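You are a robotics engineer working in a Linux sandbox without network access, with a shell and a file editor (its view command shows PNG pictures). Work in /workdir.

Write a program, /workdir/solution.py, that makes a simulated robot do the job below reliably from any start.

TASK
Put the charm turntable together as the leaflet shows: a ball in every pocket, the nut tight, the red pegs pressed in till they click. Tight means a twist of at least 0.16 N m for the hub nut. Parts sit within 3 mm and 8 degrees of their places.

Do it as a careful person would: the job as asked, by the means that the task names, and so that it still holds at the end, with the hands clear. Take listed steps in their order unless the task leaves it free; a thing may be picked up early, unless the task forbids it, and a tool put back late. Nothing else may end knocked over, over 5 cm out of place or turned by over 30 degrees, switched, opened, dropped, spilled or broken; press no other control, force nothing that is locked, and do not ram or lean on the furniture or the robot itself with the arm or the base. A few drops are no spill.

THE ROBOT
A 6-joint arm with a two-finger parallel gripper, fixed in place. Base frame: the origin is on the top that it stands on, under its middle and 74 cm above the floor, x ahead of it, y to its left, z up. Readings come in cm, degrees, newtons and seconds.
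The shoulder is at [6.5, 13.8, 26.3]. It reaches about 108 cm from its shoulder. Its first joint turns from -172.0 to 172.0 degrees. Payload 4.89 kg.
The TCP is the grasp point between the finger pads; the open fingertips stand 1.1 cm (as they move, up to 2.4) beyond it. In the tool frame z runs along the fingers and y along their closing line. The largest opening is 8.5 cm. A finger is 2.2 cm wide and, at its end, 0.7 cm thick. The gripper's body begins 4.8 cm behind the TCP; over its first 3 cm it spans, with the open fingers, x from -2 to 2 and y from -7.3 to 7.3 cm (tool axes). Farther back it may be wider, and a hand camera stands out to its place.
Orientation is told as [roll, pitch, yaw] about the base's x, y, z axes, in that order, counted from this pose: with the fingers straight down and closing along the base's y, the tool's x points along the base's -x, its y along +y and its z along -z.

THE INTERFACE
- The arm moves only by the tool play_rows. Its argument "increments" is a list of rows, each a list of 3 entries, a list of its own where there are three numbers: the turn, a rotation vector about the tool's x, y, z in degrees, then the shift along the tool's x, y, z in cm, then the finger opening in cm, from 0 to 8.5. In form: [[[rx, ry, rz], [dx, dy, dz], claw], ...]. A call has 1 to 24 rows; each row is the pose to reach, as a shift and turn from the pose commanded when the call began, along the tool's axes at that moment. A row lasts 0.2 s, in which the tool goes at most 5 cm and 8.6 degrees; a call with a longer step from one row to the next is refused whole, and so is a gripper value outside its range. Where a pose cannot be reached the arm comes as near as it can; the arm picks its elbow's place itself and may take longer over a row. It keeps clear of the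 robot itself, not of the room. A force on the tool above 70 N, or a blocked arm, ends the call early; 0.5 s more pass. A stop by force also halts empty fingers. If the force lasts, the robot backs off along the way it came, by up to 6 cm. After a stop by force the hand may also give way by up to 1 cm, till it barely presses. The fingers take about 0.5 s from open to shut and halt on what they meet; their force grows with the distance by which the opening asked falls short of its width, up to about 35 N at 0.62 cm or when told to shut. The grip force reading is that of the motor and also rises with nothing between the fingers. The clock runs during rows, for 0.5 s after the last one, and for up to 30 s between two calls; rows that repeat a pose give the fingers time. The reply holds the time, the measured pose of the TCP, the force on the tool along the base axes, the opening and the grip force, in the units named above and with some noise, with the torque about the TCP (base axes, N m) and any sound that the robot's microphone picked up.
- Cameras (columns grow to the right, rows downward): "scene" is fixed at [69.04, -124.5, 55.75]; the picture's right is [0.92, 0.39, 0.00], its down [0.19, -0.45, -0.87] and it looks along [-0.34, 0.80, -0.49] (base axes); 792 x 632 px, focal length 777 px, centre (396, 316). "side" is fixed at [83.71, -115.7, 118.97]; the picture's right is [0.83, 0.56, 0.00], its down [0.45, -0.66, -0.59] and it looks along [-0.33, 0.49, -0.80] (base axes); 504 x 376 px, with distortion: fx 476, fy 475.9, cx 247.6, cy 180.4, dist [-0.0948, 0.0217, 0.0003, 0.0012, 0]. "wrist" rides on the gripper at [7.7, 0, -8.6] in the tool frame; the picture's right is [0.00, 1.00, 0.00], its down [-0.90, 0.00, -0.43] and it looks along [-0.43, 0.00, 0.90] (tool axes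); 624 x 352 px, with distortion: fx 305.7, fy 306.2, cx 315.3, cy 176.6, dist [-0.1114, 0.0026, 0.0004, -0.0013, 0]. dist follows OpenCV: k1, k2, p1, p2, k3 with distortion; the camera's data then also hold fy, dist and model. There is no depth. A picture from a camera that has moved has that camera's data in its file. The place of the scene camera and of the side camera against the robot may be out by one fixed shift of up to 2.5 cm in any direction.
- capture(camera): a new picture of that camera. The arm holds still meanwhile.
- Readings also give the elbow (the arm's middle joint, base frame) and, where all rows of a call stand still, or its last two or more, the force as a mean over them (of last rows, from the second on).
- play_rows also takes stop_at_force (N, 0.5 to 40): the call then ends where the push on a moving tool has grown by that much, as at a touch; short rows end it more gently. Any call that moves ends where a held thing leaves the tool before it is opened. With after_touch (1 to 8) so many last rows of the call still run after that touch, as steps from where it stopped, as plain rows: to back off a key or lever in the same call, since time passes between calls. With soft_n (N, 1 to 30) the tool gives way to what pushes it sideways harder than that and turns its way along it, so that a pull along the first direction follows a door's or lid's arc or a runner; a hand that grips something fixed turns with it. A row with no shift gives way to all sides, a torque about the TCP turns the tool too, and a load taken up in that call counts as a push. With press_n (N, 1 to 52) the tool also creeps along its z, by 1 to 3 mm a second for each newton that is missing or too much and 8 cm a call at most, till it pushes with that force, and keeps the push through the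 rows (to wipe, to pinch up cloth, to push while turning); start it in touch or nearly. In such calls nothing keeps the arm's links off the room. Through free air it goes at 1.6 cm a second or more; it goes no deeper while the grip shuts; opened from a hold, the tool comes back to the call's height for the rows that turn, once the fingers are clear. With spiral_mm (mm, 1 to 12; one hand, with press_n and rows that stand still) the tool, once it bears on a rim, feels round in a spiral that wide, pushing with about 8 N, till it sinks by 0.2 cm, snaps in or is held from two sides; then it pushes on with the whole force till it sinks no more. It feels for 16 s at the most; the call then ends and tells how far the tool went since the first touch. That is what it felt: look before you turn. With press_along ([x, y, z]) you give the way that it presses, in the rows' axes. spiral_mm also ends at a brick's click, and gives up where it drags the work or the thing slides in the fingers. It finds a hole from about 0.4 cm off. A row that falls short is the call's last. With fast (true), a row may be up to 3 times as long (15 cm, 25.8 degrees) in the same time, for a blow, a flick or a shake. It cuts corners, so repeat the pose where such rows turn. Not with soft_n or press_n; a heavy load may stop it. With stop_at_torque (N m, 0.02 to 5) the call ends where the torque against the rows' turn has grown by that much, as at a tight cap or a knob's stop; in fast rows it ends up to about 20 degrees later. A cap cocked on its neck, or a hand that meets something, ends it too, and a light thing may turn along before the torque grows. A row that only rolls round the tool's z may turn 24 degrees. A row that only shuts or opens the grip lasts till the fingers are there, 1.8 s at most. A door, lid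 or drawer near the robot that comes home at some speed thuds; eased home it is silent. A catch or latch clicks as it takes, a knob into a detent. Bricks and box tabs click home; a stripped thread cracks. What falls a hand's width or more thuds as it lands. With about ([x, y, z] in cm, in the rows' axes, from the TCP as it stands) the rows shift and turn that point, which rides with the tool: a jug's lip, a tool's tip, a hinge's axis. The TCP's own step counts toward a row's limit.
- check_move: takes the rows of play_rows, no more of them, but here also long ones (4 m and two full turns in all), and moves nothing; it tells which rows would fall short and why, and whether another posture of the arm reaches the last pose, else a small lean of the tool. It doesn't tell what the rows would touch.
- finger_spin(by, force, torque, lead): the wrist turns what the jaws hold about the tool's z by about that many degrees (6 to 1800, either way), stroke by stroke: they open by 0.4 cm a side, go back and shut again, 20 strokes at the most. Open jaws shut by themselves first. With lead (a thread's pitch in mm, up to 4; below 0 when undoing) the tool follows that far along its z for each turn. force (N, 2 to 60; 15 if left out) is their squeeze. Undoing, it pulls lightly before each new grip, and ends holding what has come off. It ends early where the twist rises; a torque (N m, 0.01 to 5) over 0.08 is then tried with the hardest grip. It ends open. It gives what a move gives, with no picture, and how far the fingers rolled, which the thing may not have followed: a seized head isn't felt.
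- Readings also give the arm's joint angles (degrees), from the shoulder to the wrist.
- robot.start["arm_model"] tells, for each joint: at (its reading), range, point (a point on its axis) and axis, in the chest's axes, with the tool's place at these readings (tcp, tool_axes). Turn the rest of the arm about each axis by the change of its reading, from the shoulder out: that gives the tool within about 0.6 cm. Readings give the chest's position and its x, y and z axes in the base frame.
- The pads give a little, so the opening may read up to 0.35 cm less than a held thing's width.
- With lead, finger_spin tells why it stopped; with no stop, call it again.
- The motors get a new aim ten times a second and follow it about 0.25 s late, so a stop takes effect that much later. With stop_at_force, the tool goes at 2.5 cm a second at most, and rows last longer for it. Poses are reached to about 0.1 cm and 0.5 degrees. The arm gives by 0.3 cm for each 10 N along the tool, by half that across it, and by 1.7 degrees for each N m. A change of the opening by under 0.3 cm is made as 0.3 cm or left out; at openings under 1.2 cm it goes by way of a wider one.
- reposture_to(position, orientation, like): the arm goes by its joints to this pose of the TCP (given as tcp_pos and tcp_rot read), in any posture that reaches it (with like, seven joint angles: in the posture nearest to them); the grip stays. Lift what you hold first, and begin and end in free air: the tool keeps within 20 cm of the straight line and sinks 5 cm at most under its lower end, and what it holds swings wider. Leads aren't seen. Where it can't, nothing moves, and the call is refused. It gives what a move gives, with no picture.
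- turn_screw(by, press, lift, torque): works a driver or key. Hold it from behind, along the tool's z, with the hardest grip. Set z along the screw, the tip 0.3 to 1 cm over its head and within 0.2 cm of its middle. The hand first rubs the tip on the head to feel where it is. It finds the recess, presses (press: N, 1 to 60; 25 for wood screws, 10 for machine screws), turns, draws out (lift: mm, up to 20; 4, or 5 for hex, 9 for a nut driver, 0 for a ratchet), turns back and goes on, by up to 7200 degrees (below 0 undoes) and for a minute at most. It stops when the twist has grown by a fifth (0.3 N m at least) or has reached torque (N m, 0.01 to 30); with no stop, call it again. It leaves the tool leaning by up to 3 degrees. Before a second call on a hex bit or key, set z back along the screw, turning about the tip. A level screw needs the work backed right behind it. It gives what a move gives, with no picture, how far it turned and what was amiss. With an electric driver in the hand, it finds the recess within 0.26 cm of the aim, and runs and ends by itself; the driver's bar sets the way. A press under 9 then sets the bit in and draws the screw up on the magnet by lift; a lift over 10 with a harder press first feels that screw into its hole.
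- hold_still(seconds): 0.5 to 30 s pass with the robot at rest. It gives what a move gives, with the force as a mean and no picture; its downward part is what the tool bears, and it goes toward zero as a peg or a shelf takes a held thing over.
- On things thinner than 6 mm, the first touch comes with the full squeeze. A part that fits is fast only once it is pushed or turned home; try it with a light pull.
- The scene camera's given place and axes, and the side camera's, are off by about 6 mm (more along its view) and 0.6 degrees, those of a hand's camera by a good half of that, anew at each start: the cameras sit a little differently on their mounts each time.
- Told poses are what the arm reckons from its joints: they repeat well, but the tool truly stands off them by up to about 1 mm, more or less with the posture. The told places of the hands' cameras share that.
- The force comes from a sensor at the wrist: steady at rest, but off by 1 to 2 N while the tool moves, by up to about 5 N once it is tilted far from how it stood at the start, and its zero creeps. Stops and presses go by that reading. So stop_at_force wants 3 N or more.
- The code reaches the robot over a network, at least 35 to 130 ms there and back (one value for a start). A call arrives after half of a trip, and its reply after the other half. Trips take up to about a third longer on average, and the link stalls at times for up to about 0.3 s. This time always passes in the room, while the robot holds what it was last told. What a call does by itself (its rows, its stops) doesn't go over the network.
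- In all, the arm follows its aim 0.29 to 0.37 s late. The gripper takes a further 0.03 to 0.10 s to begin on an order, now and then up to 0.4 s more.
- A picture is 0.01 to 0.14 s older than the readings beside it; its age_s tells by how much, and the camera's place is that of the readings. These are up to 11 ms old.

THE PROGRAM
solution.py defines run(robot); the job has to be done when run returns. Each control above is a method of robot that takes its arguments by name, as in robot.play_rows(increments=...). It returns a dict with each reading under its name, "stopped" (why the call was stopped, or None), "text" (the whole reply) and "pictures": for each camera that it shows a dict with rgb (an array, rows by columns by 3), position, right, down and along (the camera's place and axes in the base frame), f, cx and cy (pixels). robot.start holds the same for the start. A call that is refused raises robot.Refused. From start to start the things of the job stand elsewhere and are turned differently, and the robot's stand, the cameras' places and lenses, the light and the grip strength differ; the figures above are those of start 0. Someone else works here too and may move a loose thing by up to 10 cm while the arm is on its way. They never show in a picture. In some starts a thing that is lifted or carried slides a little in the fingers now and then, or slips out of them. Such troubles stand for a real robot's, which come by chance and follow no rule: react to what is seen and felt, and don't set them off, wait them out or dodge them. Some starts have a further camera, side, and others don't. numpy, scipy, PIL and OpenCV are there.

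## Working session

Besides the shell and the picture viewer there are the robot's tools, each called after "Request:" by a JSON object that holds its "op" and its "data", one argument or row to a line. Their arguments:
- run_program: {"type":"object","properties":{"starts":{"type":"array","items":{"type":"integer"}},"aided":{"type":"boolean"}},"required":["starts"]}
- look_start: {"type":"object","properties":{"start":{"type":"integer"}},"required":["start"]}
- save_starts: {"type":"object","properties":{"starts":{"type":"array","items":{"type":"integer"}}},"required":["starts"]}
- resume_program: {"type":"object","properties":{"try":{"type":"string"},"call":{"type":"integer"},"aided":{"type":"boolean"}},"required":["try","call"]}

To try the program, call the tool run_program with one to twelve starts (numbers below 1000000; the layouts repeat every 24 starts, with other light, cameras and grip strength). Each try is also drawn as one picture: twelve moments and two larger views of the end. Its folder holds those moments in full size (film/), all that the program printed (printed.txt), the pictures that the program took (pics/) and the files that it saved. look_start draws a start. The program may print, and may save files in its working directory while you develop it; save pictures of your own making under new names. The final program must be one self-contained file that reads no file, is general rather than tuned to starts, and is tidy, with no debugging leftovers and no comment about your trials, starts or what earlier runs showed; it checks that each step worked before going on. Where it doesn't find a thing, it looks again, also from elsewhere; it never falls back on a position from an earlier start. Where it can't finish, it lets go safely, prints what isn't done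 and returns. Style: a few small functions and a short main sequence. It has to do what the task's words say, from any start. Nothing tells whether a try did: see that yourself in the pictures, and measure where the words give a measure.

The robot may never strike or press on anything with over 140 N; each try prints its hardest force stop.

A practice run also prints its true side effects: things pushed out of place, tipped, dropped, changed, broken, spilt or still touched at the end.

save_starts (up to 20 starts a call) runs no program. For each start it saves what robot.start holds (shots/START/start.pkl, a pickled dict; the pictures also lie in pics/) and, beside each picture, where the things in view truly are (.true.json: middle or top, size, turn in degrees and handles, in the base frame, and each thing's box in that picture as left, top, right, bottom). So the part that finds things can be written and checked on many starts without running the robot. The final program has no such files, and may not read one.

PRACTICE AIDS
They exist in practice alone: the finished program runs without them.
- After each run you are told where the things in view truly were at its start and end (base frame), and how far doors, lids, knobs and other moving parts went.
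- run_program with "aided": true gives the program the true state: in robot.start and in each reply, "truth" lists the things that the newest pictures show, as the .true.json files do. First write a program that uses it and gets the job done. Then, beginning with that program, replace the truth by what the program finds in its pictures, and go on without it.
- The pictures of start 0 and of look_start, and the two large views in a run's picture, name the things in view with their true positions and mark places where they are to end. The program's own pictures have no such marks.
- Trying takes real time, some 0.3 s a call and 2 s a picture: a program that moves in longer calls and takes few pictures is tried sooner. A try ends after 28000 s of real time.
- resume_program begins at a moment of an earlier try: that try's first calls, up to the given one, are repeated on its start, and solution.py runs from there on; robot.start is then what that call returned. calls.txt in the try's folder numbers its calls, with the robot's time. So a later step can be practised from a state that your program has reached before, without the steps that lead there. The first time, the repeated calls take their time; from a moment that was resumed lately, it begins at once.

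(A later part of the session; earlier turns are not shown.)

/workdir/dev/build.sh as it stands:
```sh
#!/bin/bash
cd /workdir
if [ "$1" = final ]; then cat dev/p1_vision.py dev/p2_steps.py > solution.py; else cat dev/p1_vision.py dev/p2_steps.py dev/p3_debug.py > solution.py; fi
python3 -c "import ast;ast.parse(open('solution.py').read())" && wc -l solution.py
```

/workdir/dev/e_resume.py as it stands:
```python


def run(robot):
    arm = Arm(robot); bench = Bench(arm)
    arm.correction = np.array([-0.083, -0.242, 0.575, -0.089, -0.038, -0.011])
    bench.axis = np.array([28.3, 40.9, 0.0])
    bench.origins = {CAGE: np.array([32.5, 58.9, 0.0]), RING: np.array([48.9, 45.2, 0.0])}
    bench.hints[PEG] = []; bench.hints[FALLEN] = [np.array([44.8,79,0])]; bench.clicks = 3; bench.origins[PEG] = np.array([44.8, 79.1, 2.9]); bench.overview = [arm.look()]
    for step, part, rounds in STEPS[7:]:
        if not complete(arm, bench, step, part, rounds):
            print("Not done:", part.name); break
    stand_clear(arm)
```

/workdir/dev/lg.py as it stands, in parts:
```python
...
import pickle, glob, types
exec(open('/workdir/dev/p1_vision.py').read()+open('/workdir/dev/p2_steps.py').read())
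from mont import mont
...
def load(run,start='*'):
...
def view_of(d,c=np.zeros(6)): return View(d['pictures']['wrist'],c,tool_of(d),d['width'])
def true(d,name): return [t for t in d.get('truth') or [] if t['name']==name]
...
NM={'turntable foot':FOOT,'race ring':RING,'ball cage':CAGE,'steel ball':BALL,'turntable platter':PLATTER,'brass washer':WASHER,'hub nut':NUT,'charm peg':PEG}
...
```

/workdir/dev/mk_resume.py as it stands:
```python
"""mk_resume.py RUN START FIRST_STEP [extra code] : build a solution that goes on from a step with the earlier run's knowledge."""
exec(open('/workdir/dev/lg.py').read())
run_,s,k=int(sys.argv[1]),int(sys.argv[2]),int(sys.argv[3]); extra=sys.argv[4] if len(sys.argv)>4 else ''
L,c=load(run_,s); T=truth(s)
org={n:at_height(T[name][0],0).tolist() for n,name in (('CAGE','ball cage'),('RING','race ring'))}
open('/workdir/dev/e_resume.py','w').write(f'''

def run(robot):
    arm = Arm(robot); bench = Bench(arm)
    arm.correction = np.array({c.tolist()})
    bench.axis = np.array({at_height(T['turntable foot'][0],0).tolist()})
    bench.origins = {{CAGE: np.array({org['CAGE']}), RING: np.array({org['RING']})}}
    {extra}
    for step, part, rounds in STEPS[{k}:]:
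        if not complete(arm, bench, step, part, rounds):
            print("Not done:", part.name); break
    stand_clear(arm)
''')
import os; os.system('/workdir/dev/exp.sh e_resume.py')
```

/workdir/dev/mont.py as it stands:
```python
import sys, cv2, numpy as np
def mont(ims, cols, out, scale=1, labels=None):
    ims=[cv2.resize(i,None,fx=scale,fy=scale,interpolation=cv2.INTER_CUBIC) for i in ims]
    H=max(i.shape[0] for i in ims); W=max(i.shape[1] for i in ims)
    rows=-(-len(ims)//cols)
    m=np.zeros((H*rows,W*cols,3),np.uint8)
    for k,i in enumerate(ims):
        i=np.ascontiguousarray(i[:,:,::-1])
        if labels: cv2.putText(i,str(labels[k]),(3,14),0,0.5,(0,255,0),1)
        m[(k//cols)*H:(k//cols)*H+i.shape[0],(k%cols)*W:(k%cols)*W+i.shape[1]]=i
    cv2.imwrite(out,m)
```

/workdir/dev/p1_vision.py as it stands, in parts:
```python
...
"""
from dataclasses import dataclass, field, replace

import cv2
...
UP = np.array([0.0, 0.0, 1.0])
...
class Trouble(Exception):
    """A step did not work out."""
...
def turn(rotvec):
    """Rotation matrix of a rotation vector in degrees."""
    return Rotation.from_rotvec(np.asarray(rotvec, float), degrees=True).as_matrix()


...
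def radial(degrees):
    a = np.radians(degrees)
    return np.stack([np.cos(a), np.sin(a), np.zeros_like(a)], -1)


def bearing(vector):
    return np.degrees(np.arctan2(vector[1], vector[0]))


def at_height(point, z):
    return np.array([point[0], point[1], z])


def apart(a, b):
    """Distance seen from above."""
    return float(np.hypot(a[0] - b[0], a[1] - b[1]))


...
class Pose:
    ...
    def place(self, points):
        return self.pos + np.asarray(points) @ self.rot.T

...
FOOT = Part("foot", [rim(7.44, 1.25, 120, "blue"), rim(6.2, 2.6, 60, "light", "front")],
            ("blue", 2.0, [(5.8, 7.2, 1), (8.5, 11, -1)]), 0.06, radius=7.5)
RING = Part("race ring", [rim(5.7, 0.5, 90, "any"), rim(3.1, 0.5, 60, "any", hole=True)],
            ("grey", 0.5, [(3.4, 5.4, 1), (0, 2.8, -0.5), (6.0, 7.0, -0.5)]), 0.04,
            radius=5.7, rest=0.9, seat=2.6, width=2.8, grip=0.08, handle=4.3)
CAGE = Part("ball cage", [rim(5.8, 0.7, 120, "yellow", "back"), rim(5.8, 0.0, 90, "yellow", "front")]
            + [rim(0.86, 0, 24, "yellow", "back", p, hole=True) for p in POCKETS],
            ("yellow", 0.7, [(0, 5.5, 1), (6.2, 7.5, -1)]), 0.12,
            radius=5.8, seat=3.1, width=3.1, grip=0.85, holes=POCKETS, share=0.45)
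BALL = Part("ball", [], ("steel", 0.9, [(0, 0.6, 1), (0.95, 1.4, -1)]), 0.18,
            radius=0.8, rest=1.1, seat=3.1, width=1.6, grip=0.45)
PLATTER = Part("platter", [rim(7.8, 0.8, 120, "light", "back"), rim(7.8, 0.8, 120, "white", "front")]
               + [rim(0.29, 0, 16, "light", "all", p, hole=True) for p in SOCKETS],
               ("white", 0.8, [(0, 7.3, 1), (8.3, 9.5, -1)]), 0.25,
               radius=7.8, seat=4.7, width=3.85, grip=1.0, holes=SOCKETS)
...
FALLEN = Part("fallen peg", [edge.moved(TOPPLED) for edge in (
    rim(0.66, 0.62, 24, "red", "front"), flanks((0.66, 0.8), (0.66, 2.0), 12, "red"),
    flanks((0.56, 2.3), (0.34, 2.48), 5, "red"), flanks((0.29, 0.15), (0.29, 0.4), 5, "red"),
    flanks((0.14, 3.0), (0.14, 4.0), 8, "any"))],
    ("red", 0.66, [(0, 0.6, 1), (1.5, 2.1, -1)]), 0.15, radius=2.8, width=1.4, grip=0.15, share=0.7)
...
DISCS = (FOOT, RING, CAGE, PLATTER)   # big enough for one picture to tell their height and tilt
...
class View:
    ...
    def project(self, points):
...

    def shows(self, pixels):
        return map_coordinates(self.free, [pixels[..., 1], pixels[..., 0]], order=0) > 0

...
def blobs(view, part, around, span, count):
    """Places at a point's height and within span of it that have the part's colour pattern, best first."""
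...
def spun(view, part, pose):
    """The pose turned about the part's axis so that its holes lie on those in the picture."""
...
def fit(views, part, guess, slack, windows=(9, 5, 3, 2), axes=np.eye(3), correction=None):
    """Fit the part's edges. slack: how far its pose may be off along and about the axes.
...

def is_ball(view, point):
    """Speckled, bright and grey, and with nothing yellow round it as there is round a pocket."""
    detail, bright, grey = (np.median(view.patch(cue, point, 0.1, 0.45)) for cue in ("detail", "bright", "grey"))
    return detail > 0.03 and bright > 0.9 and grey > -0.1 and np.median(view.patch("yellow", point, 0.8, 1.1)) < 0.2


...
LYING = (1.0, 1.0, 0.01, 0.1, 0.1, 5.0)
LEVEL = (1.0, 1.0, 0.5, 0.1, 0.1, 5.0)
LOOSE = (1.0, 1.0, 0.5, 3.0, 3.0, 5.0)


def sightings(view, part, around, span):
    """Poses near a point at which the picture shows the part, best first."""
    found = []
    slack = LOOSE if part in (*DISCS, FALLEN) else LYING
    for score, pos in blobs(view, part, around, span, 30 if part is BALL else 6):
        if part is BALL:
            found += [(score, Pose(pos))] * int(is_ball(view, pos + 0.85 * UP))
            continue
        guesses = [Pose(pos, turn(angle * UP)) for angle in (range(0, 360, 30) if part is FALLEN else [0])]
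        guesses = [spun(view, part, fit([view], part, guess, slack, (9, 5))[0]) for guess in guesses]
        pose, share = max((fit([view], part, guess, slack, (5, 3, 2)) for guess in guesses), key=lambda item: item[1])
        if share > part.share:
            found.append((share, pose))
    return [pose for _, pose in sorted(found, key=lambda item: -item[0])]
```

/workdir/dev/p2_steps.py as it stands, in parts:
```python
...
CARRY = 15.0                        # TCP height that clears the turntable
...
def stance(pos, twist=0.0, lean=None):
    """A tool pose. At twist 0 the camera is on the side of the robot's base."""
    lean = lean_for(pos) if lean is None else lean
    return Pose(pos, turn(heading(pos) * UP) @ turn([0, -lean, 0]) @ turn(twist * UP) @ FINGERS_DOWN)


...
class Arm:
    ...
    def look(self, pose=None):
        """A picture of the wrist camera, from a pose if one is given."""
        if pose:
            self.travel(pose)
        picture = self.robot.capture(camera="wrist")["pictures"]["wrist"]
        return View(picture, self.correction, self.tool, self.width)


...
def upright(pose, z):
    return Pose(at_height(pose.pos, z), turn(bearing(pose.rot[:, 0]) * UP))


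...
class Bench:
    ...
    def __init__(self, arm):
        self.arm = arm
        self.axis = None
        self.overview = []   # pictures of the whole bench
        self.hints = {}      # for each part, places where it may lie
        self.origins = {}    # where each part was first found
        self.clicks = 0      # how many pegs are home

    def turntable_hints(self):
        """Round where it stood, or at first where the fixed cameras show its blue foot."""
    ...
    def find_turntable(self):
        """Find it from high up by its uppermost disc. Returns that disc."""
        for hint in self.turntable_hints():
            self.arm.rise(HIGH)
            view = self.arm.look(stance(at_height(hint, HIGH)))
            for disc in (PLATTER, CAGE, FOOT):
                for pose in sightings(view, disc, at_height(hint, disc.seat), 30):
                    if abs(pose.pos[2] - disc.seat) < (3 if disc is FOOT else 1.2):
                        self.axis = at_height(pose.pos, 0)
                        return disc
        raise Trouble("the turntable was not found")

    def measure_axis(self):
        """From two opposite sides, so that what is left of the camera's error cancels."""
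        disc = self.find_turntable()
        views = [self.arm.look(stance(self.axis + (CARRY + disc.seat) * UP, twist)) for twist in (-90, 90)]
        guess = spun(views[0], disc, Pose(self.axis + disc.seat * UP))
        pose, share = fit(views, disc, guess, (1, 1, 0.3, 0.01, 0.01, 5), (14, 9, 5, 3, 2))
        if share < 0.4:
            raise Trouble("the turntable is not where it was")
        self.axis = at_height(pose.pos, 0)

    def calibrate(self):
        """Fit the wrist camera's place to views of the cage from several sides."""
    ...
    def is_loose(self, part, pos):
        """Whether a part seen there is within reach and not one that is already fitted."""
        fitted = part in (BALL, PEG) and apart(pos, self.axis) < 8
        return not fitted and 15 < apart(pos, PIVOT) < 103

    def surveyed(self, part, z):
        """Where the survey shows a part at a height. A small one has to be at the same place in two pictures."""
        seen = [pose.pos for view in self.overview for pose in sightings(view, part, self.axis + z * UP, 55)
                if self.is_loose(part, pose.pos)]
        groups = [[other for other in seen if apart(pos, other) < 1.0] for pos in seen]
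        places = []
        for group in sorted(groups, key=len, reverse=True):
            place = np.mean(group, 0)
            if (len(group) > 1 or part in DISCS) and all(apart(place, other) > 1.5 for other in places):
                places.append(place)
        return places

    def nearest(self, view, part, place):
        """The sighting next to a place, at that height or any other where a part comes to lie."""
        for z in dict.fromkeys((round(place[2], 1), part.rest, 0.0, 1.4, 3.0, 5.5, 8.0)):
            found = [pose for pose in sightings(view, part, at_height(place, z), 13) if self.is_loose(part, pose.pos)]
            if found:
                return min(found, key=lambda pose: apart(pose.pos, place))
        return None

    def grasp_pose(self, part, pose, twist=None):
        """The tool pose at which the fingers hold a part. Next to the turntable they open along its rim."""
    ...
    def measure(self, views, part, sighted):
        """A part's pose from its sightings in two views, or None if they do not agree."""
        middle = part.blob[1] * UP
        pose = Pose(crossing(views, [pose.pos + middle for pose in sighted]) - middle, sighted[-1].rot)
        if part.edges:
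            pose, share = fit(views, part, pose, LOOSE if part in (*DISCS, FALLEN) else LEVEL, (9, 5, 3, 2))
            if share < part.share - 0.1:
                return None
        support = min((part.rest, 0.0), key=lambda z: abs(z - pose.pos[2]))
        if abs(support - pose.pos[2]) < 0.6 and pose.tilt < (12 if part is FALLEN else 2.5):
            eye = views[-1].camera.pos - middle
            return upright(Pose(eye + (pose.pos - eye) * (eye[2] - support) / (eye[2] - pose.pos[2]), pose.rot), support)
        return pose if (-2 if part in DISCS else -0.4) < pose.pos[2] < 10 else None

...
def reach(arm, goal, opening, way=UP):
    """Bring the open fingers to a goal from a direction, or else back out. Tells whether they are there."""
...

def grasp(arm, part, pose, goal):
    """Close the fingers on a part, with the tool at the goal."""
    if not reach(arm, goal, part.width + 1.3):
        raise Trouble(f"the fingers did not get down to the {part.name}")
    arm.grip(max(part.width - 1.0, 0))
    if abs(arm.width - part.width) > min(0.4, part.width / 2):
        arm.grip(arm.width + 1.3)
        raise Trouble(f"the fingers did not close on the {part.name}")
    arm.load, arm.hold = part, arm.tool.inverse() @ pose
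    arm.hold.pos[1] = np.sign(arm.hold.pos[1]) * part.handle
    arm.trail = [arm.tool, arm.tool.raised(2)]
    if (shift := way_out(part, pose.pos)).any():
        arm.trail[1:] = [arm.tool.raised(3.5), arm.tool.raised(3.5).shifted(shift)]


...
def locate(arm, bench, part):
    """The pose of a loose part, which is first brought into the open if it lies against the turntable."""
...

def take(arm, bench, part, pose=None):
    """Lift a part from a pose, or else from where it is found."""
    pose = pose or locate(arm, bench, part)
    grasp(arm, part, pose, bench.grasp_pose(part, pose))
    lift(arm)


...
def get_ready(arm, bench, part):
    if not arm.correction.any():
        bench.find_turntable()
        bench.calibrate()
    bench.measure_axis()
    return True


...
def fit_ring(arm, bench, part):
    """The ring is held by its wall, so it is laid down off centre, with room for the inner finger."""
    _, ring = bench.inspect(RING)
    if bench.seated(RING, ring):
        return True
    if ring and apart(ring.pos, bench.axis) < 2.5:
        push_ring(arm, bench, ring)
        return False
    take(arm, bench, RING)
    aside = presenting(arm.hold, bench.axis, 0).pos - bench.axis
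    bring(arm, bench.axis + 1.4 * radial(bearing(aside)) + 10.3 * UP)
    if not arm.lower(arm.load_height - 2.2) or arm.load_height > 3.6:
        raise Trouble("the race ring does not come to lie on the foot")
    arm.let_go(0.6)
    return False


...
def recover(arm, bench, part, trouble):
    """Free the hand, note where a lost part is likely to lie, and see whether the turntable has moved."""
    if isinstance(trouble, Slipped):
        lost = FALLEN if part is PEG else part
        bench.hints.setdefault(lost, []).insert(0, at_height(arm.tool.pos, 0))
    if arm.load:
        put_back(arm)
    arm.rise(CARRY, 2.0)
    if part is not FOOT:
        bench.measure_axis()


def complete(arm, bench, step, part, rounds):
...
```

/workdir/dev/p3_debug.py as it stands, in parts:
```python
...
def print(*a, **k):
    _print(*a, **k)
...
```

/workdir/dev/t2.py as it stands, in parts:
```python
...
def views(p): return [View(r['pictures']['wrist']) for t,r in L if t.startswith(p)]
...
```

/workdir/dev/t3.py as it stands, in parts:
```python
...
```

View /workdir/dev/m.png

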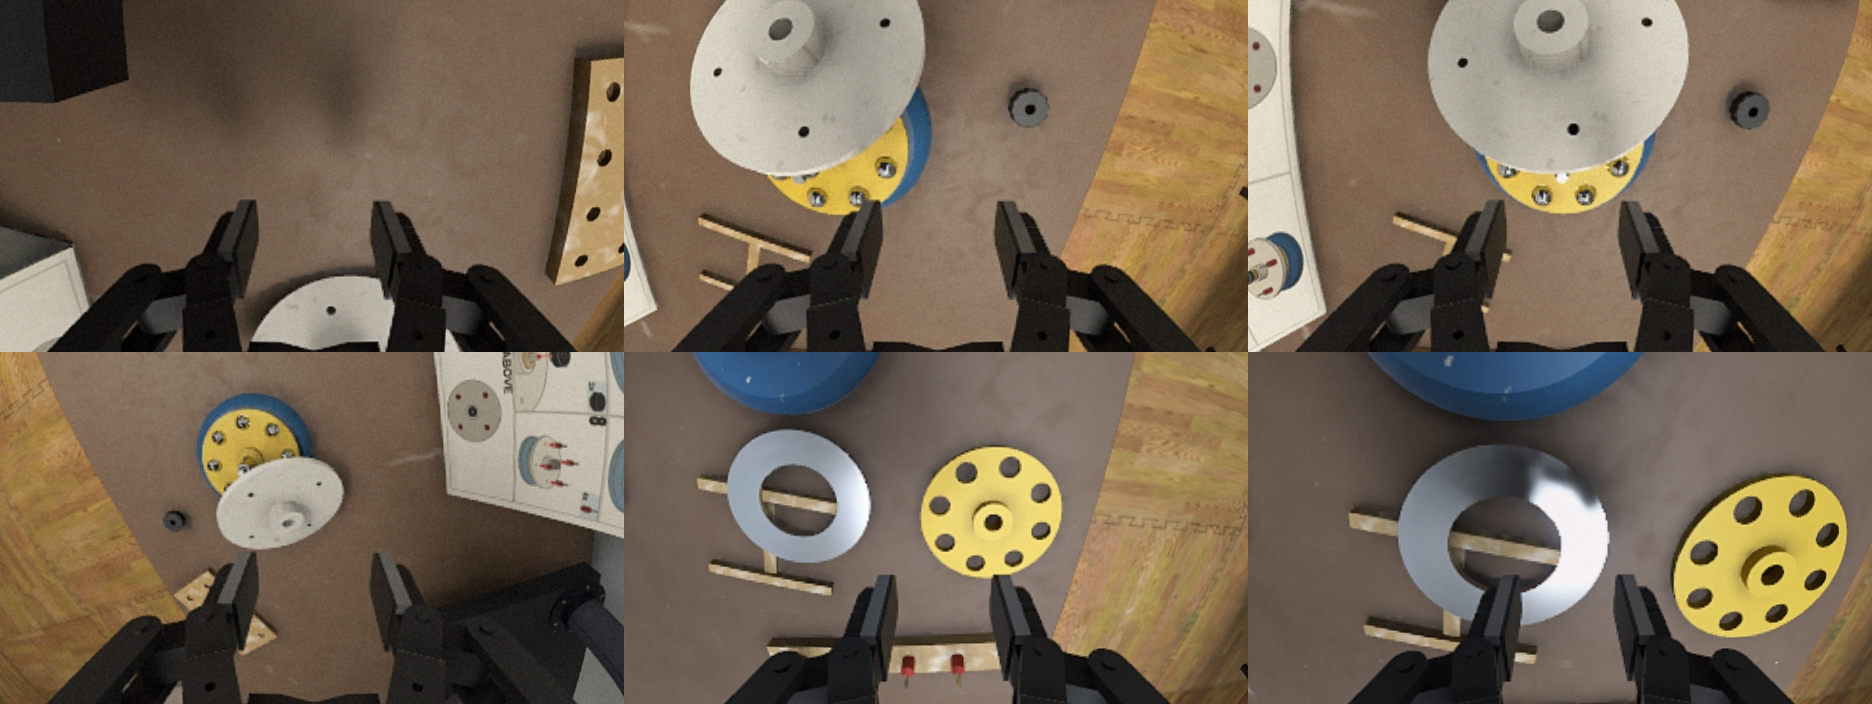

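```bash
cd /workdir && python3 - <<'E'
p='dev/p1_vision.py'; s=open(p).read()
old=s[s.index('def sightings('):]
new='''def attitudes(view, part, pos, axis):
    """Poses to try for a part seen at a place. Near the turntable's axis a disc may lean on it."""
    if part is FALLEN:
        return [Pose(pos, turn(angle * UP)) for angle in range(0, 360, 30)]
    poses = [Pose(pos)]
    if part in DISCS and axis is not None and 1 < apart(pos, axis) < part.radius + 8:
        for tilt in (15, 30, 45):
            middle = view.sighted_at(pos + part.blob[1] * UP, part.radius * np.sin(np.radians(tilt)) + part.blob[1])
            poses.append(Pose(middle - part.blob[1] * UP, turn(tilt * radial(bearing(middle - axis) + 90))))
    return poses


def sightings(view, part, around, span, axis=None):
    """Poses near a point at which the picture shows the part, best first."""
    found = []
    for score, pos in blobs(view, part, around, span, 30 if part is BALL else 6):
        if part is BALL:
            found += [(score, Pose(pos))] * int(is_ball(view, pos + 0.85 * UP))
            continue
        fits = []
        for guess in attitudes(view, part, pos, axis):
            if guess.tilt > 1:
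                guess, _ = fit([view], part, guess, LEANING, (20, 14, 9))
            slack = LOOSE if part in (*DISCS, FALLEN) else LYING
            guess, _ = fit([view], part, guess, slack, (9, 5))
            fits.append(fit([view], part, spun(view, part, guess), slack, (5, 3, 2)))
        pose, share = max(fits, key=lambda item: item[1])
        if share > part.share:
            found.append((share, pose))
    return [pose for _, pose in sorted(found, key=lambda item: -item[0])]
'''
s=s.replace(old,new)
s=s.replace("LOOSE = (1.0, 1.0, 0.5, 3.0, 3.0, 5.0)\n","LOOSE = (1.0, 1.0, 0.5, 3.0, 3.0, 5.0)\nLEANING = (2.0, 2.0, 1.0, 8.0, 8.0, 5.0)\n")
s=s.replace('''    def shows(self, pixels):''','''    def sighted_at(self, point, z):
        """Where the line of sight through a point is at a height."""
        eye = self.camera.pos
        return eye + (point - eye) * (eye[2] - z) / (eye[2] - point[2])

    def shows(self, pixels):''')
open(p,'w').write(s)
p='dev/p2_steps.py'; s=open(p).read()
s=s.replace('''            eye = views[-1].camera.pos - middle
            return upright(Pose(eye + (pose.pos - eye) * (eye[2] - support) / (eye[2] - pose.pos[2]), pose.rot), support)
''','''            return upright(Pose(views[-1].sighted_at(pose.pos + middle, support + middle[2]), pose.rot), support)
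''')
open(p,'w').write(s)
E
cat > dev/t26.py <<'E'
exec(open('/workdir/dev/lg.py').read())
import time
for s in (4,13,15,12):
    L,c=load(33,s)
    for i,(t,d) in enumerate(L):
        if 'wrist' not in d['pictures']: continue
        for name in ('turntable platter','ball cage','race ring'):
            T=true(d,name)
            if not T or T[0]['tilt']<8 or 'measure_hold' in t or d['grip_force']>5: continue
            part=NM[name]; v=view_of(d,c); ft=true(d,'turntable foot'); 
            if not ft: continue
            ax=at_height(ft[0]['centre'],0); cen=np.array(T[0]['centre'])
            vis=v.shows(v.project(cen+part.radius*radial(np.arange(0,360,10.)))).mean()
            t0=time.time(); S=sightings(v,part,at_height(cen,part.rest),13,ax); S2=S or sightings(v,part,at_height(cen,5.5),13,ax)
            print(s,i,name,T[0]['centre'],T[0]['tilt'],f'vis {vis:.2f}',len(S),[((p.place([0,0,{PLATTER:1.3,CAGE:.75,RING:.25}[part]])-cen).round(1).tolist(),round(p.tilt)) for p in S2[:2]],f'{time.time()-t0:.1f}s')
E
python3 dev/t26.py
```

```text
4 40 ball cage [32.3, -55.4, 2.7] 20 vis 1.00 1 [([0.2, -0.0, -0.2], 21)] 0.6s
4 41 ball cage [32.3, -55.4, 2.7] 20 vis 1.00 1 [([0.2, 0.1, -0.0], 21)] 0.5s
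4 42 ball cage [32.3, -55.4, 2.7] 20 vis 0.75 1 [([0.2, 0.1, -0.0], 20)] 0.6s
4 43 ball cage [32.3, -55.4, 2.7] 20 vis 0.83 1 [([0.2, 0.1, -0.1], 20)] 0.6s
4 44 ball cage [32.3, -55.4, 2.7] 20 vis 1.00 1 [([0.2, 0.1, 0.0], 21)] 0.4s
4 45 ball cage [32.3, -55.4, 2.7] 20 vis 1.00 1 [([0.2, 0.1, 0.1], 22)] 0.5s
4 46 ball cage [32.3, -55.4, 2.7] 20 vis 0.92 1 [([0.2, 0.1, 0.0], 21)] 0.4s
4 47 ball cage [32.3, -55.4, 2.7] 20 vis 1.00 1 [([0.2, 0.1, 0.0], 22)] 0.5s
4 86 turntable platter [25.7, -40.9, 5.7] 36 vis 0.64 1 [([0.2, -0.1, 0.0], 33)] 0.5s
4 87 turntable platter [25.7, -40.9, 5.7] 36 vis 0.14 0 [] 0.0s
4 88 turntable platter [25.7, -40.9, 5.7] 36 vis 0.89 1 [([0.4, -0.2, 0.0], 34)] 0.4s
4 89 turntable platter [25.7, -40.9, 5.7] 36 vis 0.89 1 [([0.1, -0.2, -0.0], 34)] 0.5s
4 90 turntable platter [25.7, -40.9, 5.7] 36 vis 0.53 1 [([0.2, -0.0, -0.0], 33)] 0.5s
4 91 turntable platter [25.7, -40.9, 5.7] 36 vis 0.69 0 [([0.1, 0.1, -0.0], 36)] 1.1s
4 92 turntable platter [25.7, -40.9, 5.7] 36 vis 0.69 0 [([0.1, 0.1, -0.1], 36)] 1.1s
4 93 turntable platter [25.7, -40.9, 5.7] 36 vis 0.78 1 [([0.1, 0.1, -0.1], 37)] 0.6s
4 94 turntable platter [25.7, -40.9, 5.7] 36 vis 0.72 0 [([0.8, -1.7, 0.6], 2)] 2.2s
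4 95 turntable platter [25.7, -40.9, 5.7] 36 vis 0.78 1 [([0.1, 0.1, -0.1], 36)] 0.6s
4 96 turntable platter [25.7, -40.9, 5.7] 36 vis 0.81 0 [([0.8, -1.6, 0.6], 4)] 1.7s
4 97 turntable platter [25.7, -40.9, 5.7] 36 vis 0.78 1 [([0.1, 0.1, -0.1], 36)] 0.5s
4 98 turntable platter [25.7, -40.9, 5.7] 36 vis 0.81 1 [([0.1, 0.1, -0.1], 37)] 1.0s
4 99 turntable platter [25.7, -40.9, 5.7] 36 vis 0.64 0 [([0.1, 0.1, -0.1], 36)] 2.0s
4 100 turntable platter [25.7, -40.9, 5.7] 36 vis 0.00 0 [] 0.4s
4 101 turntable platter [25.7, -40.9, 5.7] 36 vis 0.36 0 [] 1.3s
4 102 turntable platter [25.7, -40.9, 5.7] 36 vis 0.17 0 [] 0.5s
4 103 turntable platter [25.7, -40.9, 5.7] 36 vis 0.61 0 [([0.3, -0.1, -0.2], 36)] 1.0s
4 104 turntable platter [25.7, -40.9, 5.7] 36 vis 0.58 0 [([0.1, 0.1, -0.1], 36)] 1.0s
4 105 turntable platter [25.7, -40.9, 5.7] 36 vis 0.89 1 [([0.2, 0.2, -0.0], 37)] 0.5s
4 106 turntable platter [25.7, -40.9, 5.7] 36 vis 0.72 1 [([0.3, -0.0, 0.1], 34)] 0.5s
4 107 turntable platter [25.7, -40.9, 5.7] 36 vis 0.00 0 [] 0.0s
4 108 turntable platter [25.7, -40.9, 5.7] 36 vis 0.00 0 [] 0.0s
4 109 turntable platter [25.7, -40.9, 5.7] 36 vis 0.36 0 [] 1.1s
4 110 turntable platter [25.7, -40.9, 5.7] 36 vis 0.61 1 [([0.7, 0.8, -1.4], 32)] 0.5s
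4 111 turntable platter [25.7, -40.9, 5.7] 36 vis 0.92 1 [([0.1, -0.3, 0.2], 34)] 0.6s
4 112 turntable platter [25.7, -40.9, 5.7] 36 vis 1.00 1 [([0.0, -0.0, 0.1], 35)] 0.6s
4 113 turntable platter [25.7, -40.9, 5.7] 36 vis 0.61 0 [([0.3, -0.1, -0.2], 36)] 1.0s
4 114 turntable platter [25.7, -40.9, 5.7] 36 vis 0.58 0 [([0.1, 0.1, -0.1], 36)] 1.0s
4 115 turntable platter [25.7, -40.9, 5.7] 36 vis 1.00 0 [([0.2, 0.2, -0.0], 36)] 1.0s
4 116 turntable platter [25.7, -40.9, 5.7] 36 vis 0.58 1 [([0.3, 0.1, 0.2], 31)] 0.5s
4 117 turntable platter [25.7, -40.9, 5.7] 36 vis 0.00 0 [] 0.0s
4 118 turntable platter [25.7, -40.9, 5.7] 36 vis 0.00 0 [] 0.0s
4 119 turntable platter [25.7, -40.9, 5.7] 36 vis 0.31 0 [] 1.0s
4 120 turntable platter [25.7, -40.9, 5.7] 36 vis 1.00 0 [([-0.2, -1.1, 0.8], 33)] 1.6s
4 121 turntable platter [25.7, -40.9, 5.7] 36 vis 0.61 1 [([0.8, 0.5, -1.9], 31)] 0.5s
4 122 turntable platter [25.7, -40.9, 5.7] 36 vis 0.50 1 [([-0.3, -0.2, 0.5], 33)] 0.5s
4 123 turntable platter [25.7, -40.9, 5.7] 36 vis 0.61 0 [([0.2, -0.1, -0.3], 36)] 1.0s
4 124 turntable platter [25.7, -40.9, 5.7] 36 vis 0.58 0 [([0.1, 0.1, -0.1], 36)] 1.0s
4 125 turntable platter [25.7, -40.9, 5.7] 36 vis 0.64 1 [([0.1, 0.0, 0.0], 35)] 0.5s
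4 126 turntable platter [25.7, -40.9, 5.7] 36 vis 0.19 0 [] 0.0s
4 127 turntable platter [25.7, -40.9, 5.7] 36 vis 0.00 0 [] 0.0s
4 128 turntable platter [25.7, -40.9, 5.7] 36 vis 0.00 0 [] 0.0s
4 129 turntable platter [25.7, -40.9, 5.7] 36 vis 0.33 0 [] 0.0s
4 130 turntable platter [25.7, -40.9, 5.7] 36 vis 0.69 1 [([0.9, -0.5, 0.6], 33)] 0.5s
4 131 turntable platter [25.7, -40.9, 5.7] 36 vis 1.00 1 [([0.5, -0.1, 0.2], 34)] 0.5s
4 132 turntable platter [25.7, -40.9, 5.7] 36 vis 0.36 0 [] 0.9s
4 133 turntable platter [25.7, -40.9, 5.7] 36 vis 0.61 0 [([0.3, -0.1, -0.3], 36)] 1.0s
4 134 turntable platter [25.7, -40.9, 5.7] 36 vis 0.58 0 [([0.1, 0.1, -0.1], 36)] 1.0s
13 41 ball cage [28.4, -54.1, 2.6] 19 vis 0.97 1 [([0.0, -0.1, -0.0], 20)] 0.5s
13 42 ball cage [28.4, -54.1, 2.6] 19 vis 0.72 1 [([0.1, -0.1, 0.0], 20)] 0.5s
13 43 ball cage [28.4, -54.1, 2.6] 19 vis 0.72 1 [([0.1, -0.1, -0.0], 19)] 0.6s
13 44 ball cage [28.4, -54.1, 2.6] 19 vis 0.81 1 [([0.0, -0.0, -0.0], 19)] 0.6s
13 45 ball cage [28.4, -54.1, 2.6] 19 vis 1.00 1 [([0.1, -0.0, 0.1], 19)] 0.5s
13 46 ball cage [28.4, -54.1, 2.6] 19 vis 1.00 1 [([0.1, -0.1, 0.1], 21)] 0.5s
13 47 ball cage [28.4, -54.1, 2.6] 19 vis 0.92 1 [([0.1, -0.1, 0.1], 19)] 0.5s
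13 48 ball cage [28.4, -54.1, 2.6] 19 vis 0.78 0 [([0.0, -0.1, 0.1], 18)] 1.1s
13 99 turntable platter [20.7, -36.3, 3.8] 19 vis 0.50 1 [([0.1, -0.0, 0.2], 18)] 0.4s
13 100 turntable platter [20.7, -36.3, 3.8] 19 vis 0.89 1 [([0.3, -0.3, 0.1], 17)] 0.5s
13 101 turntable platter [20.7, -36.3, 3.8] 19 vis 0.92 1 [([-0.0, -0.3, 0.2], 18)] 0.5s
13 102 turntable platter [20.7, -36.3, 3.8] 19 vis 0.39 0 [] 1.0s
13 103 turntable platter [20.7, -36.3, 3.8] 19 vis 0.69 1 [([0.1, 0.1, 0.0], 19)] 0.5s
13 104 turntable platter [20.7, -36.3, 3.8] 19 vis 0.69 1 [([0.1, 0.1, 0.0], 19)] 0.5s
13 105 turntable platter [20.7, -36.3, 3.8] 19 vis 0.92 1 [([0.0, 0.1, 0.0], 19)] 0.6s
13 106 turntable platter [20.7, -36.3, 3.8] 19 vis 0.83 0 [([0.1, 0.1, 0.0], 19)] 1.7s
15 25 race ring [22.6, -54.3, 1.9] 17 vis 1.00 1 [([-0.0, 0.0, -0.1], 17)] 0.4s
15 26 race ring [22.6, -54.3, 1.9] 17 vis 0.78 1 [([0.0, 0.0, 0.0], 16)] 0.4s
15 27 race ring [22.6, -54.3, 1.9] 17 vis 0.78 1 [([-0.1, -0.0, -0.1], 17)] 0.4s
15 28 race ring [22.6, -54.3, 1.9] 17 vis 0.81 1 [([-0.1, 0.0, -0.1], 17)] 0.3s
15 29 race ring [22.6, -54.3, 1.9] 17 vis 1.00 1 [([-0.0, 0.0, -0.2], 17)] 0.4s
15 30 race ring [22.6, -54.3, 1.9] 17 vis 0.94 1 [([-0.0, -0.0, -0.1], 17)] 0.4s
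15 31 race ring [22.6, -54.3, 1.9] 17 vis 1.00 1 [([-0.1, -0.0, -0.1], 17)] 0.3s
15 32 race ring [22.6, -54.3, 1.9] 17 vis 0.83 1 [([-0.0, 0.0, -0.1], 17)] 0.7s
15 81 turntable platter [24.0, -35.2, 3.8] 20 vis 0.47 1 [([-0.1, 0.1, 0.4], 12)] 0.4s
15 82 turntable platter [24.0, -35.2, 3.8] 20 vis 0.89 1 [([0.1, -0.2, 0.0], 18)] 0.5s
15 83 turntable platter [24.0, -35.2, 3.8] 20 vis 0.92 1 [([-0.2, -0.2, 0.1], 17)] 0.5s
15 84 turntable platter [24.0, -35.2, 3.8] 20 vis 0.36 0 [] 0.9s
15 85 turntable platter [24.0, -35.2, 3.8] 20 vis 0.69 0 [([-0.1, 0.1, -0.0], 20)] 0.9s
15 86 turntable platter [24.0, -35.2, 3.8] 20 vis 0.67 1 [([-0.1, 0.1, 0.0], 20)] 0.5s
15 87 turntable platter [24.0, -35.2, 3.8] 20 vis 0.89 1 [([-0.1, 0.1, 0.1], 20)] 0.5s
15 88 turntable platter [24.0, -35.2, 3.8] 20 vis 0.83 0 [([-0.1, 0.1, 0.0], 20)] 0.8s
```

```bash
cd /workdir && grep -h "fit measure_axis" runs/0{26,29,3}*/trace.txt | sed -E 's/.*measure_axis ([a-z ]+) \[.*share ([0-9.]+).*/\1 \2/' | sort | uniq -c | awk '{printf "%s; ", $0}' | tr -s ' '; python3 - <<'E'
p='/workdir/dev/p2_steps.py'; s=open(p).read()
def rep(a,b):
    global s
    assert s.count(a)==1,(s.count(a),a)
    s=s.replace(a,b)
rep('''                    if abs(pose.pos[2] - disc.seat) < (3 if disc is FOOT else 1.2):
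                        self.axis = at_height(pose.pos, 0)
                        return disc
''','''                    if abs(pose.pos[2] - disc.seat) < (3 if disc is FOOT else 1.2) and pose.tilt < 10:
                        return disc, at_height(pose.pos, 0)
''')
rep('''"""Find it from high up by its uppermost disc. Returns that disc."""''','''"""Find it from high up by its uppermost disc. Returns that disc and the rough place of the axis."""''')
rep('''        disc = self.find_turntable()
        views = [self.arm.look(stance(self.axis + (CARRY + disc.seat) * UP, twist)) for twist in (-90, 90)]
        guess = spun(views[0], disc, Pose(self.axis + disc.seat * UP))
        pose, share = fit(views, disc, guess, (1, 1, 0.3, 0.01, 0.01, 5), (14, 9, 5, 3, 2))
        if share < 0.4:
            raise Trouble("the turntable is not where it was")
''','''        disc, place = self.find_turntable()
        views = [self.arm.look(stance(place + (CARRY + disc.seat) * UP, twist)) for twist in (-90, 90)]
        guess = spun(views[0], disc, Pose(place + disc.seat * UP))
        pose, share = fit(views, disc, guess, (1, 1, 0.3, 0.01, 0.01, 5), (14, 9, 5, 3, 2))
        if share < 0.45:
            raise Trouble("the turntable could not be measured")
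''')
rep('''        bench.find_turntable()
        bench.calibrate()''','''        _, bench.axis = bench.find_turntable()
        bench.calibrate()''')
rep('''        seen = [pose.pos for view in self.overview for pose in sightings(view, part, self.axis + z * UP, 55)
''','''        seen = [pose.pos for view in self.overview for pose in sightings(view, part, self.axis + z * UP, 55, self.axis)
''')
rep('''            found = [pose for pose in sightings(view, part, at_height(place, z), 13) if self.is_loose(part, pose.pos)]
''','''            found = [pose for pose in sightings(view, part, at_height(place, z), 13, self.axis)
                     if self.is_loose(part, pose.pos)]
''')
rep('''            pose, share = fit(views, part, pose, LOOSE if part in (*DISCS, FALLEN) else LEVEL, (9, 5, 3, 2))
''','''            slack = LOOSE if part in (*DISCS, FALLEN) else LEVEL
            pose, share = best(fit(views, part, Pose(pose.pos, seen.rot), slack) for seen in sighted)
''')
rep('''        self.clicks = 0      # how many pegs are home
''','''        self.clicks = 0      # how many pegs are home
        self.ring_twists = cycle((0, 90, 45, -45))   # the ring is taken at another place on every try
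''')
rep('''def grasp(arm, part, pose, goal):
    """Close the fingers on a part, with the tool at the goal."""
    if not reach(arm, goal, part.width + 1.3):''','''def grasp(arm, part, pose, goal):
    """Close the fingers on a part, with the tool at the goal."""
    if not reach(arm, goal, part.width + 1.3, pose.rot[:, 2] if part in DISCS else UP):''')
rep('''def take(arm, bench, part, pose=None):
    """Lift a part from a pose, or else from where it is found."""
    pose = pose or locate(arm, bench, part)
    grasp(arm, part, pose, bench.grasp_pose(part, pose))
''','''def take(arm, bench, part, pose=None, twist=None):
    """Lift a part from a pose, or else from where it is found."""
    pose = pose or locate(arm, bench, part)
    grasp(arm, part, pose, bench.grasp_pose(part, pose, twist))
''')
rep("    take(arm, bench, RING)\n","    take(arm, bench, RING, twist=next(bench.ring_twists))\n")
rep('''    if part is not FOOT:
        bench.measure_axis()
''','''    if part is not FOOT:
        with suppress(Trouble):   # a dropped part may hide it
            bench.measure_axis()
''')
open(p,'w').write(s)
p='/workdir/dev/p1_vision.py'; s=open(p).read()
rep("from dataclasses import dataclass, field, replace\n","from contextlib import suppress\nfrom dataclasses import dataclass, field, replace\nfrom itertools import cycle\n")
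rep('''def is_ball(view, point):''','''def best(fits):
    return max(fits, key=lambda pose_and_share: pose_and_share[1])


def is_ball(view, point):''')
rep("pose, share = max(fits, key=lambda item: item[1])","pose, share = best(fits)")
open(p,'w').write(s)
E
```

```text
 1 ball cage 0.42; 1 ball cage 0.47; 1 ball cage 0.53; 1 ball cage 0.66; 1 ball cage 0.69; 1 foot 0.02; 1 foot 0.75; 1 foot 0.78; 1 foot 0.82; 1 foot 0.88; 1 foot 0.95; 1 foot 0.96; 8 foot 0.97; 10 foot 0.98; 7 foot 0.99; 1 foot 1.00; 2 platter 0.67; 1 platter 0.69; 4 platter 0.70; 1 platter 0.71; 6 platter 0.72; 8 platter 0.73; 3 platter 0.74; 4 platter 0.75; 4 platter 0.76; 2 platter 0.77; 1 platter 0.80; 1 platter 0.86; 1 platter 0.88; 1 platter 0.89; 1 platter 0.91; 2 platter 0.95; 2 platter 0.96; 
```

```bash
cd /workdir && cat dev/exp.sh; sed -i 's/for step, part, rounds in STEPS\[{k}:\]:/for step, part, rounds in STEPS[{k}:{sys.argv[5] if len(sys.argv)>5 else ""}]:/' dev/mk_resume.py && python3 dev/mk_resume.py 33 4 4 "recover(arm, bench, PLATTER, Slipped())" 5; grep -n "DROP\|not in the fing" runs/033_start12/trace.txt | head -3; sed -n 343,347p runs/033_start4/calls.txt | cut -c1-150
```

```text
#!/bin/bash
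# exp.sh FILE : build an experiment
cd /workdir; cat dev/p1_vision.py dev/p2_steps.py dev/$1 dev/p3_debug.py > solution.py
python3 -c "import ast;ast.parse(open('solution.py').read())" && echo built
built
72:##### 64 DROP race ring 12.2
75:##### 66 race ring: the race ring is not in the fingers
343 591.0 s play_rows
344 593.5 s play_rows
345 594.8 s play_rows
346 596.5 s play_rows
347 597.6 s play_rows
```

Request:
{"op": "resume_program", "data": {
  "try": "033_start4",
  "call": 345,
  "aided": true
}}

```text
start 4: the program ran to its end; ended at 660 s after 40 calls; force stops 0; side effects: none; picture: runs/034_start4/film.png
truly, at the start (base frame, cm): turntable foot middle [27.5, -48.0, 4.6], turned 88.0 degrees; race ring middle [17.4, -65.1, 1.2], turned 80.0 degrees; ball cage middle [38.7, -64.7, 0.8], turned 91.0 degrees; steel ball middle [46.0, -31.0, 1.9], turned 107.0 degrees; steel ball middle [44.8, -27.0, 1.9], turned 107.0 degrees; steel ball middle [43.6, -22.9, 1.9], turned 107.0 degrees; steel ball middle [42.4, -18.9, 1.9], turned 107.0 degrees; steel ball middle [42.0, -32.2, 1.9], turned 107.0 degrees; steel ball middle [40.8, -28.2, 1.9], turned 107.0 degrees; steel ball middle [39.6, -24.1, 1.9], turned 107.0 degrees; steel ball middle [38.4, -20.1, 1.9], turned 107.0 degrees; turntable platter middle [21.8, -27.4, 1.3], turned 64.0 degrees; brass washer middle [15.0, -82.5, 2.3], turned 102.0 degrees; hub nut middle [42.0, -43.3, 0.9], turned 54.0 degrees; charm peg middle [36.0, -78.1, 2.9], turned 102.0 degrees; charm peg middle [31.1, -79.1, 2.9], turned 102.0 degrees
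truly, at the end (base frame, cm): turntable foot middle [27.5, -48.0, 4.6], turned 88.0 degrees; race ring middle [27.5, -48.0, 2.9], turned 91.0 degrees; ball cage middle [27.5, -48.0, 3.9], turned -102.0 degrees; steel ball middle [31.3, -45.6, 3.9], turned 38.0 degrees; steel ball middle [23.3, -47.2, 3.9], turned 130.0 degrees; steel ball middle [26.7, -52.4, 3.9], turned 62.0 degrees; steel ball middle [30.0, -51.7, 3.9], turned 89.0 degrees; steel ball middle [31.9, -48.9, 3.9], turned 112.0 degrees; steel ball middle [28.4, -43.8, 3.9], turned 83.0 degrees; steel ball middle [25.1, -44.4, 3.9], turned 80.0 degrees; steel ball middle [23.8, -50.5, 3.9], turned 41.0 degrees; turntable platter middle [27.5, -48.0, 6.0], turned 65.0 degrees; brass washer middle [15.0, -82.5, 2.3], turned 102.0 degrees; hub nut middle [42.0, -43.3, 0.9], turned 54.0 degrees; charm peg middle [36.0, -78.1, 2.9], turned 102.0 degrees; charm peg middle [31.1, -79.1, 2.9], turned 102.0 degrees
```

```bash
cd /workdir && cat runs/034_start4/printed.txt; python3 dev/mk_resume.py 33 12 1 "recover(arm, bench, RING, Slipped())" 2
```

```text
built
```

Request:
{"op": "resume_program", "data": {
  "try": "033_start12",
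  "call": 66,
  "aided": true
}}

```text
start 12: the program ran to its end; ended at 228 s after 69 calls; force stops 0; side effects: none; picture: runs/035_start12/film.png
truly, at the start (base frame, cm): turntable foot middle [25.2, -49.3, 4.6], turned 92.0 degrees; race ring middle [16.6, -66.7, 1.2], turned 77.0 degrees; ball cage middle [41.3, -63.8, 0.8], turned 80.0 degrees; steel ball middle [45.2, -32.3, 1.9], turned 111.0 degrees; steel ball middle [43.6, -28.4, 1.9], turned 111.0 degrees; steel ball middle [42.1, -24.5, 1.9], turned 111.0 degrees; steel ball middle [40.6, -20.6, 1.9], turned 111.0 degrees; steel ball middle [41.2, -33.8, 1.9], turned 111.0 degrees; steel ball middle [39.7, -29.9, 1.9], turned 111.0 degrees; steel ball middle [38.2, -26.0, 1.9], turned 111.0 degrees; steel ball middle [36.7, -22.1, 1.9], turned 111.0 degrees; turntable platter middle [21.2, -27.1, 1.3], turned 95.0 degrees; brass washer middle [23.7, -81.5, 2.3], turned 97.0 degrees; hub nut middle [42.7, -45.6, 0.9], turned 90.0 degrees; charm peg middle [45.0, -78.7, 2.9], turned 97.0 degrees; charm peg middle [40.1, -79.3, 2.9], turned 97.0 degrees
truly, at the end (base frame, cm): turntable foot middle [25.2, -49.3, 4.6], turned 92.0 degrees; race ring middle [25.1, -49.3, 2.9], turned 4.0 degrees; ball cage middle [41.3, -63.8, 0.8], turned 80.0 degrees; steel ball middle [45.2, -32.3, 1.9], turned 111.0 degrees; steel ball middle [43.6, -28.4, 1.9], turned 111.0 degrees; steel ball middle [42.1, -24.5, 1.9], turned 111.0 degrees; steel ball middle [40.6, -20.6, 1.9], turned 111.0 degrees; steel ball middle [41.2, -33.8, 1.9], turned 111.0 degrees; steel ball middle [39.7, -29.9, 1.9], turned 111.0 degrees; steel ball middle [38.2, -26.0, 1.9], turned 111.0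 degrees; steel ball middle [36.7, -22.1, 1.9], turned 111.0 degrees; turntable platter middle [21.2, -27.1, 1.3], turned 95.0 degrees; brass washer middle [23.7, -81.5, 2.3], turned 97.0 degrees; hub nut middle [42.7, -45.6, 0.9], turned 90.0 degrees; charm peg middle [45.0, -78.7, 2.9], turned 97.0 degrees; charm peg middle [40.1, -79.3, 2.9], turned 97.0 degrees
race ring: the fingers did not close on the race ring
```

```bash
cd /workdir && dev/build.sh
```

```text
1258 solution.py
```

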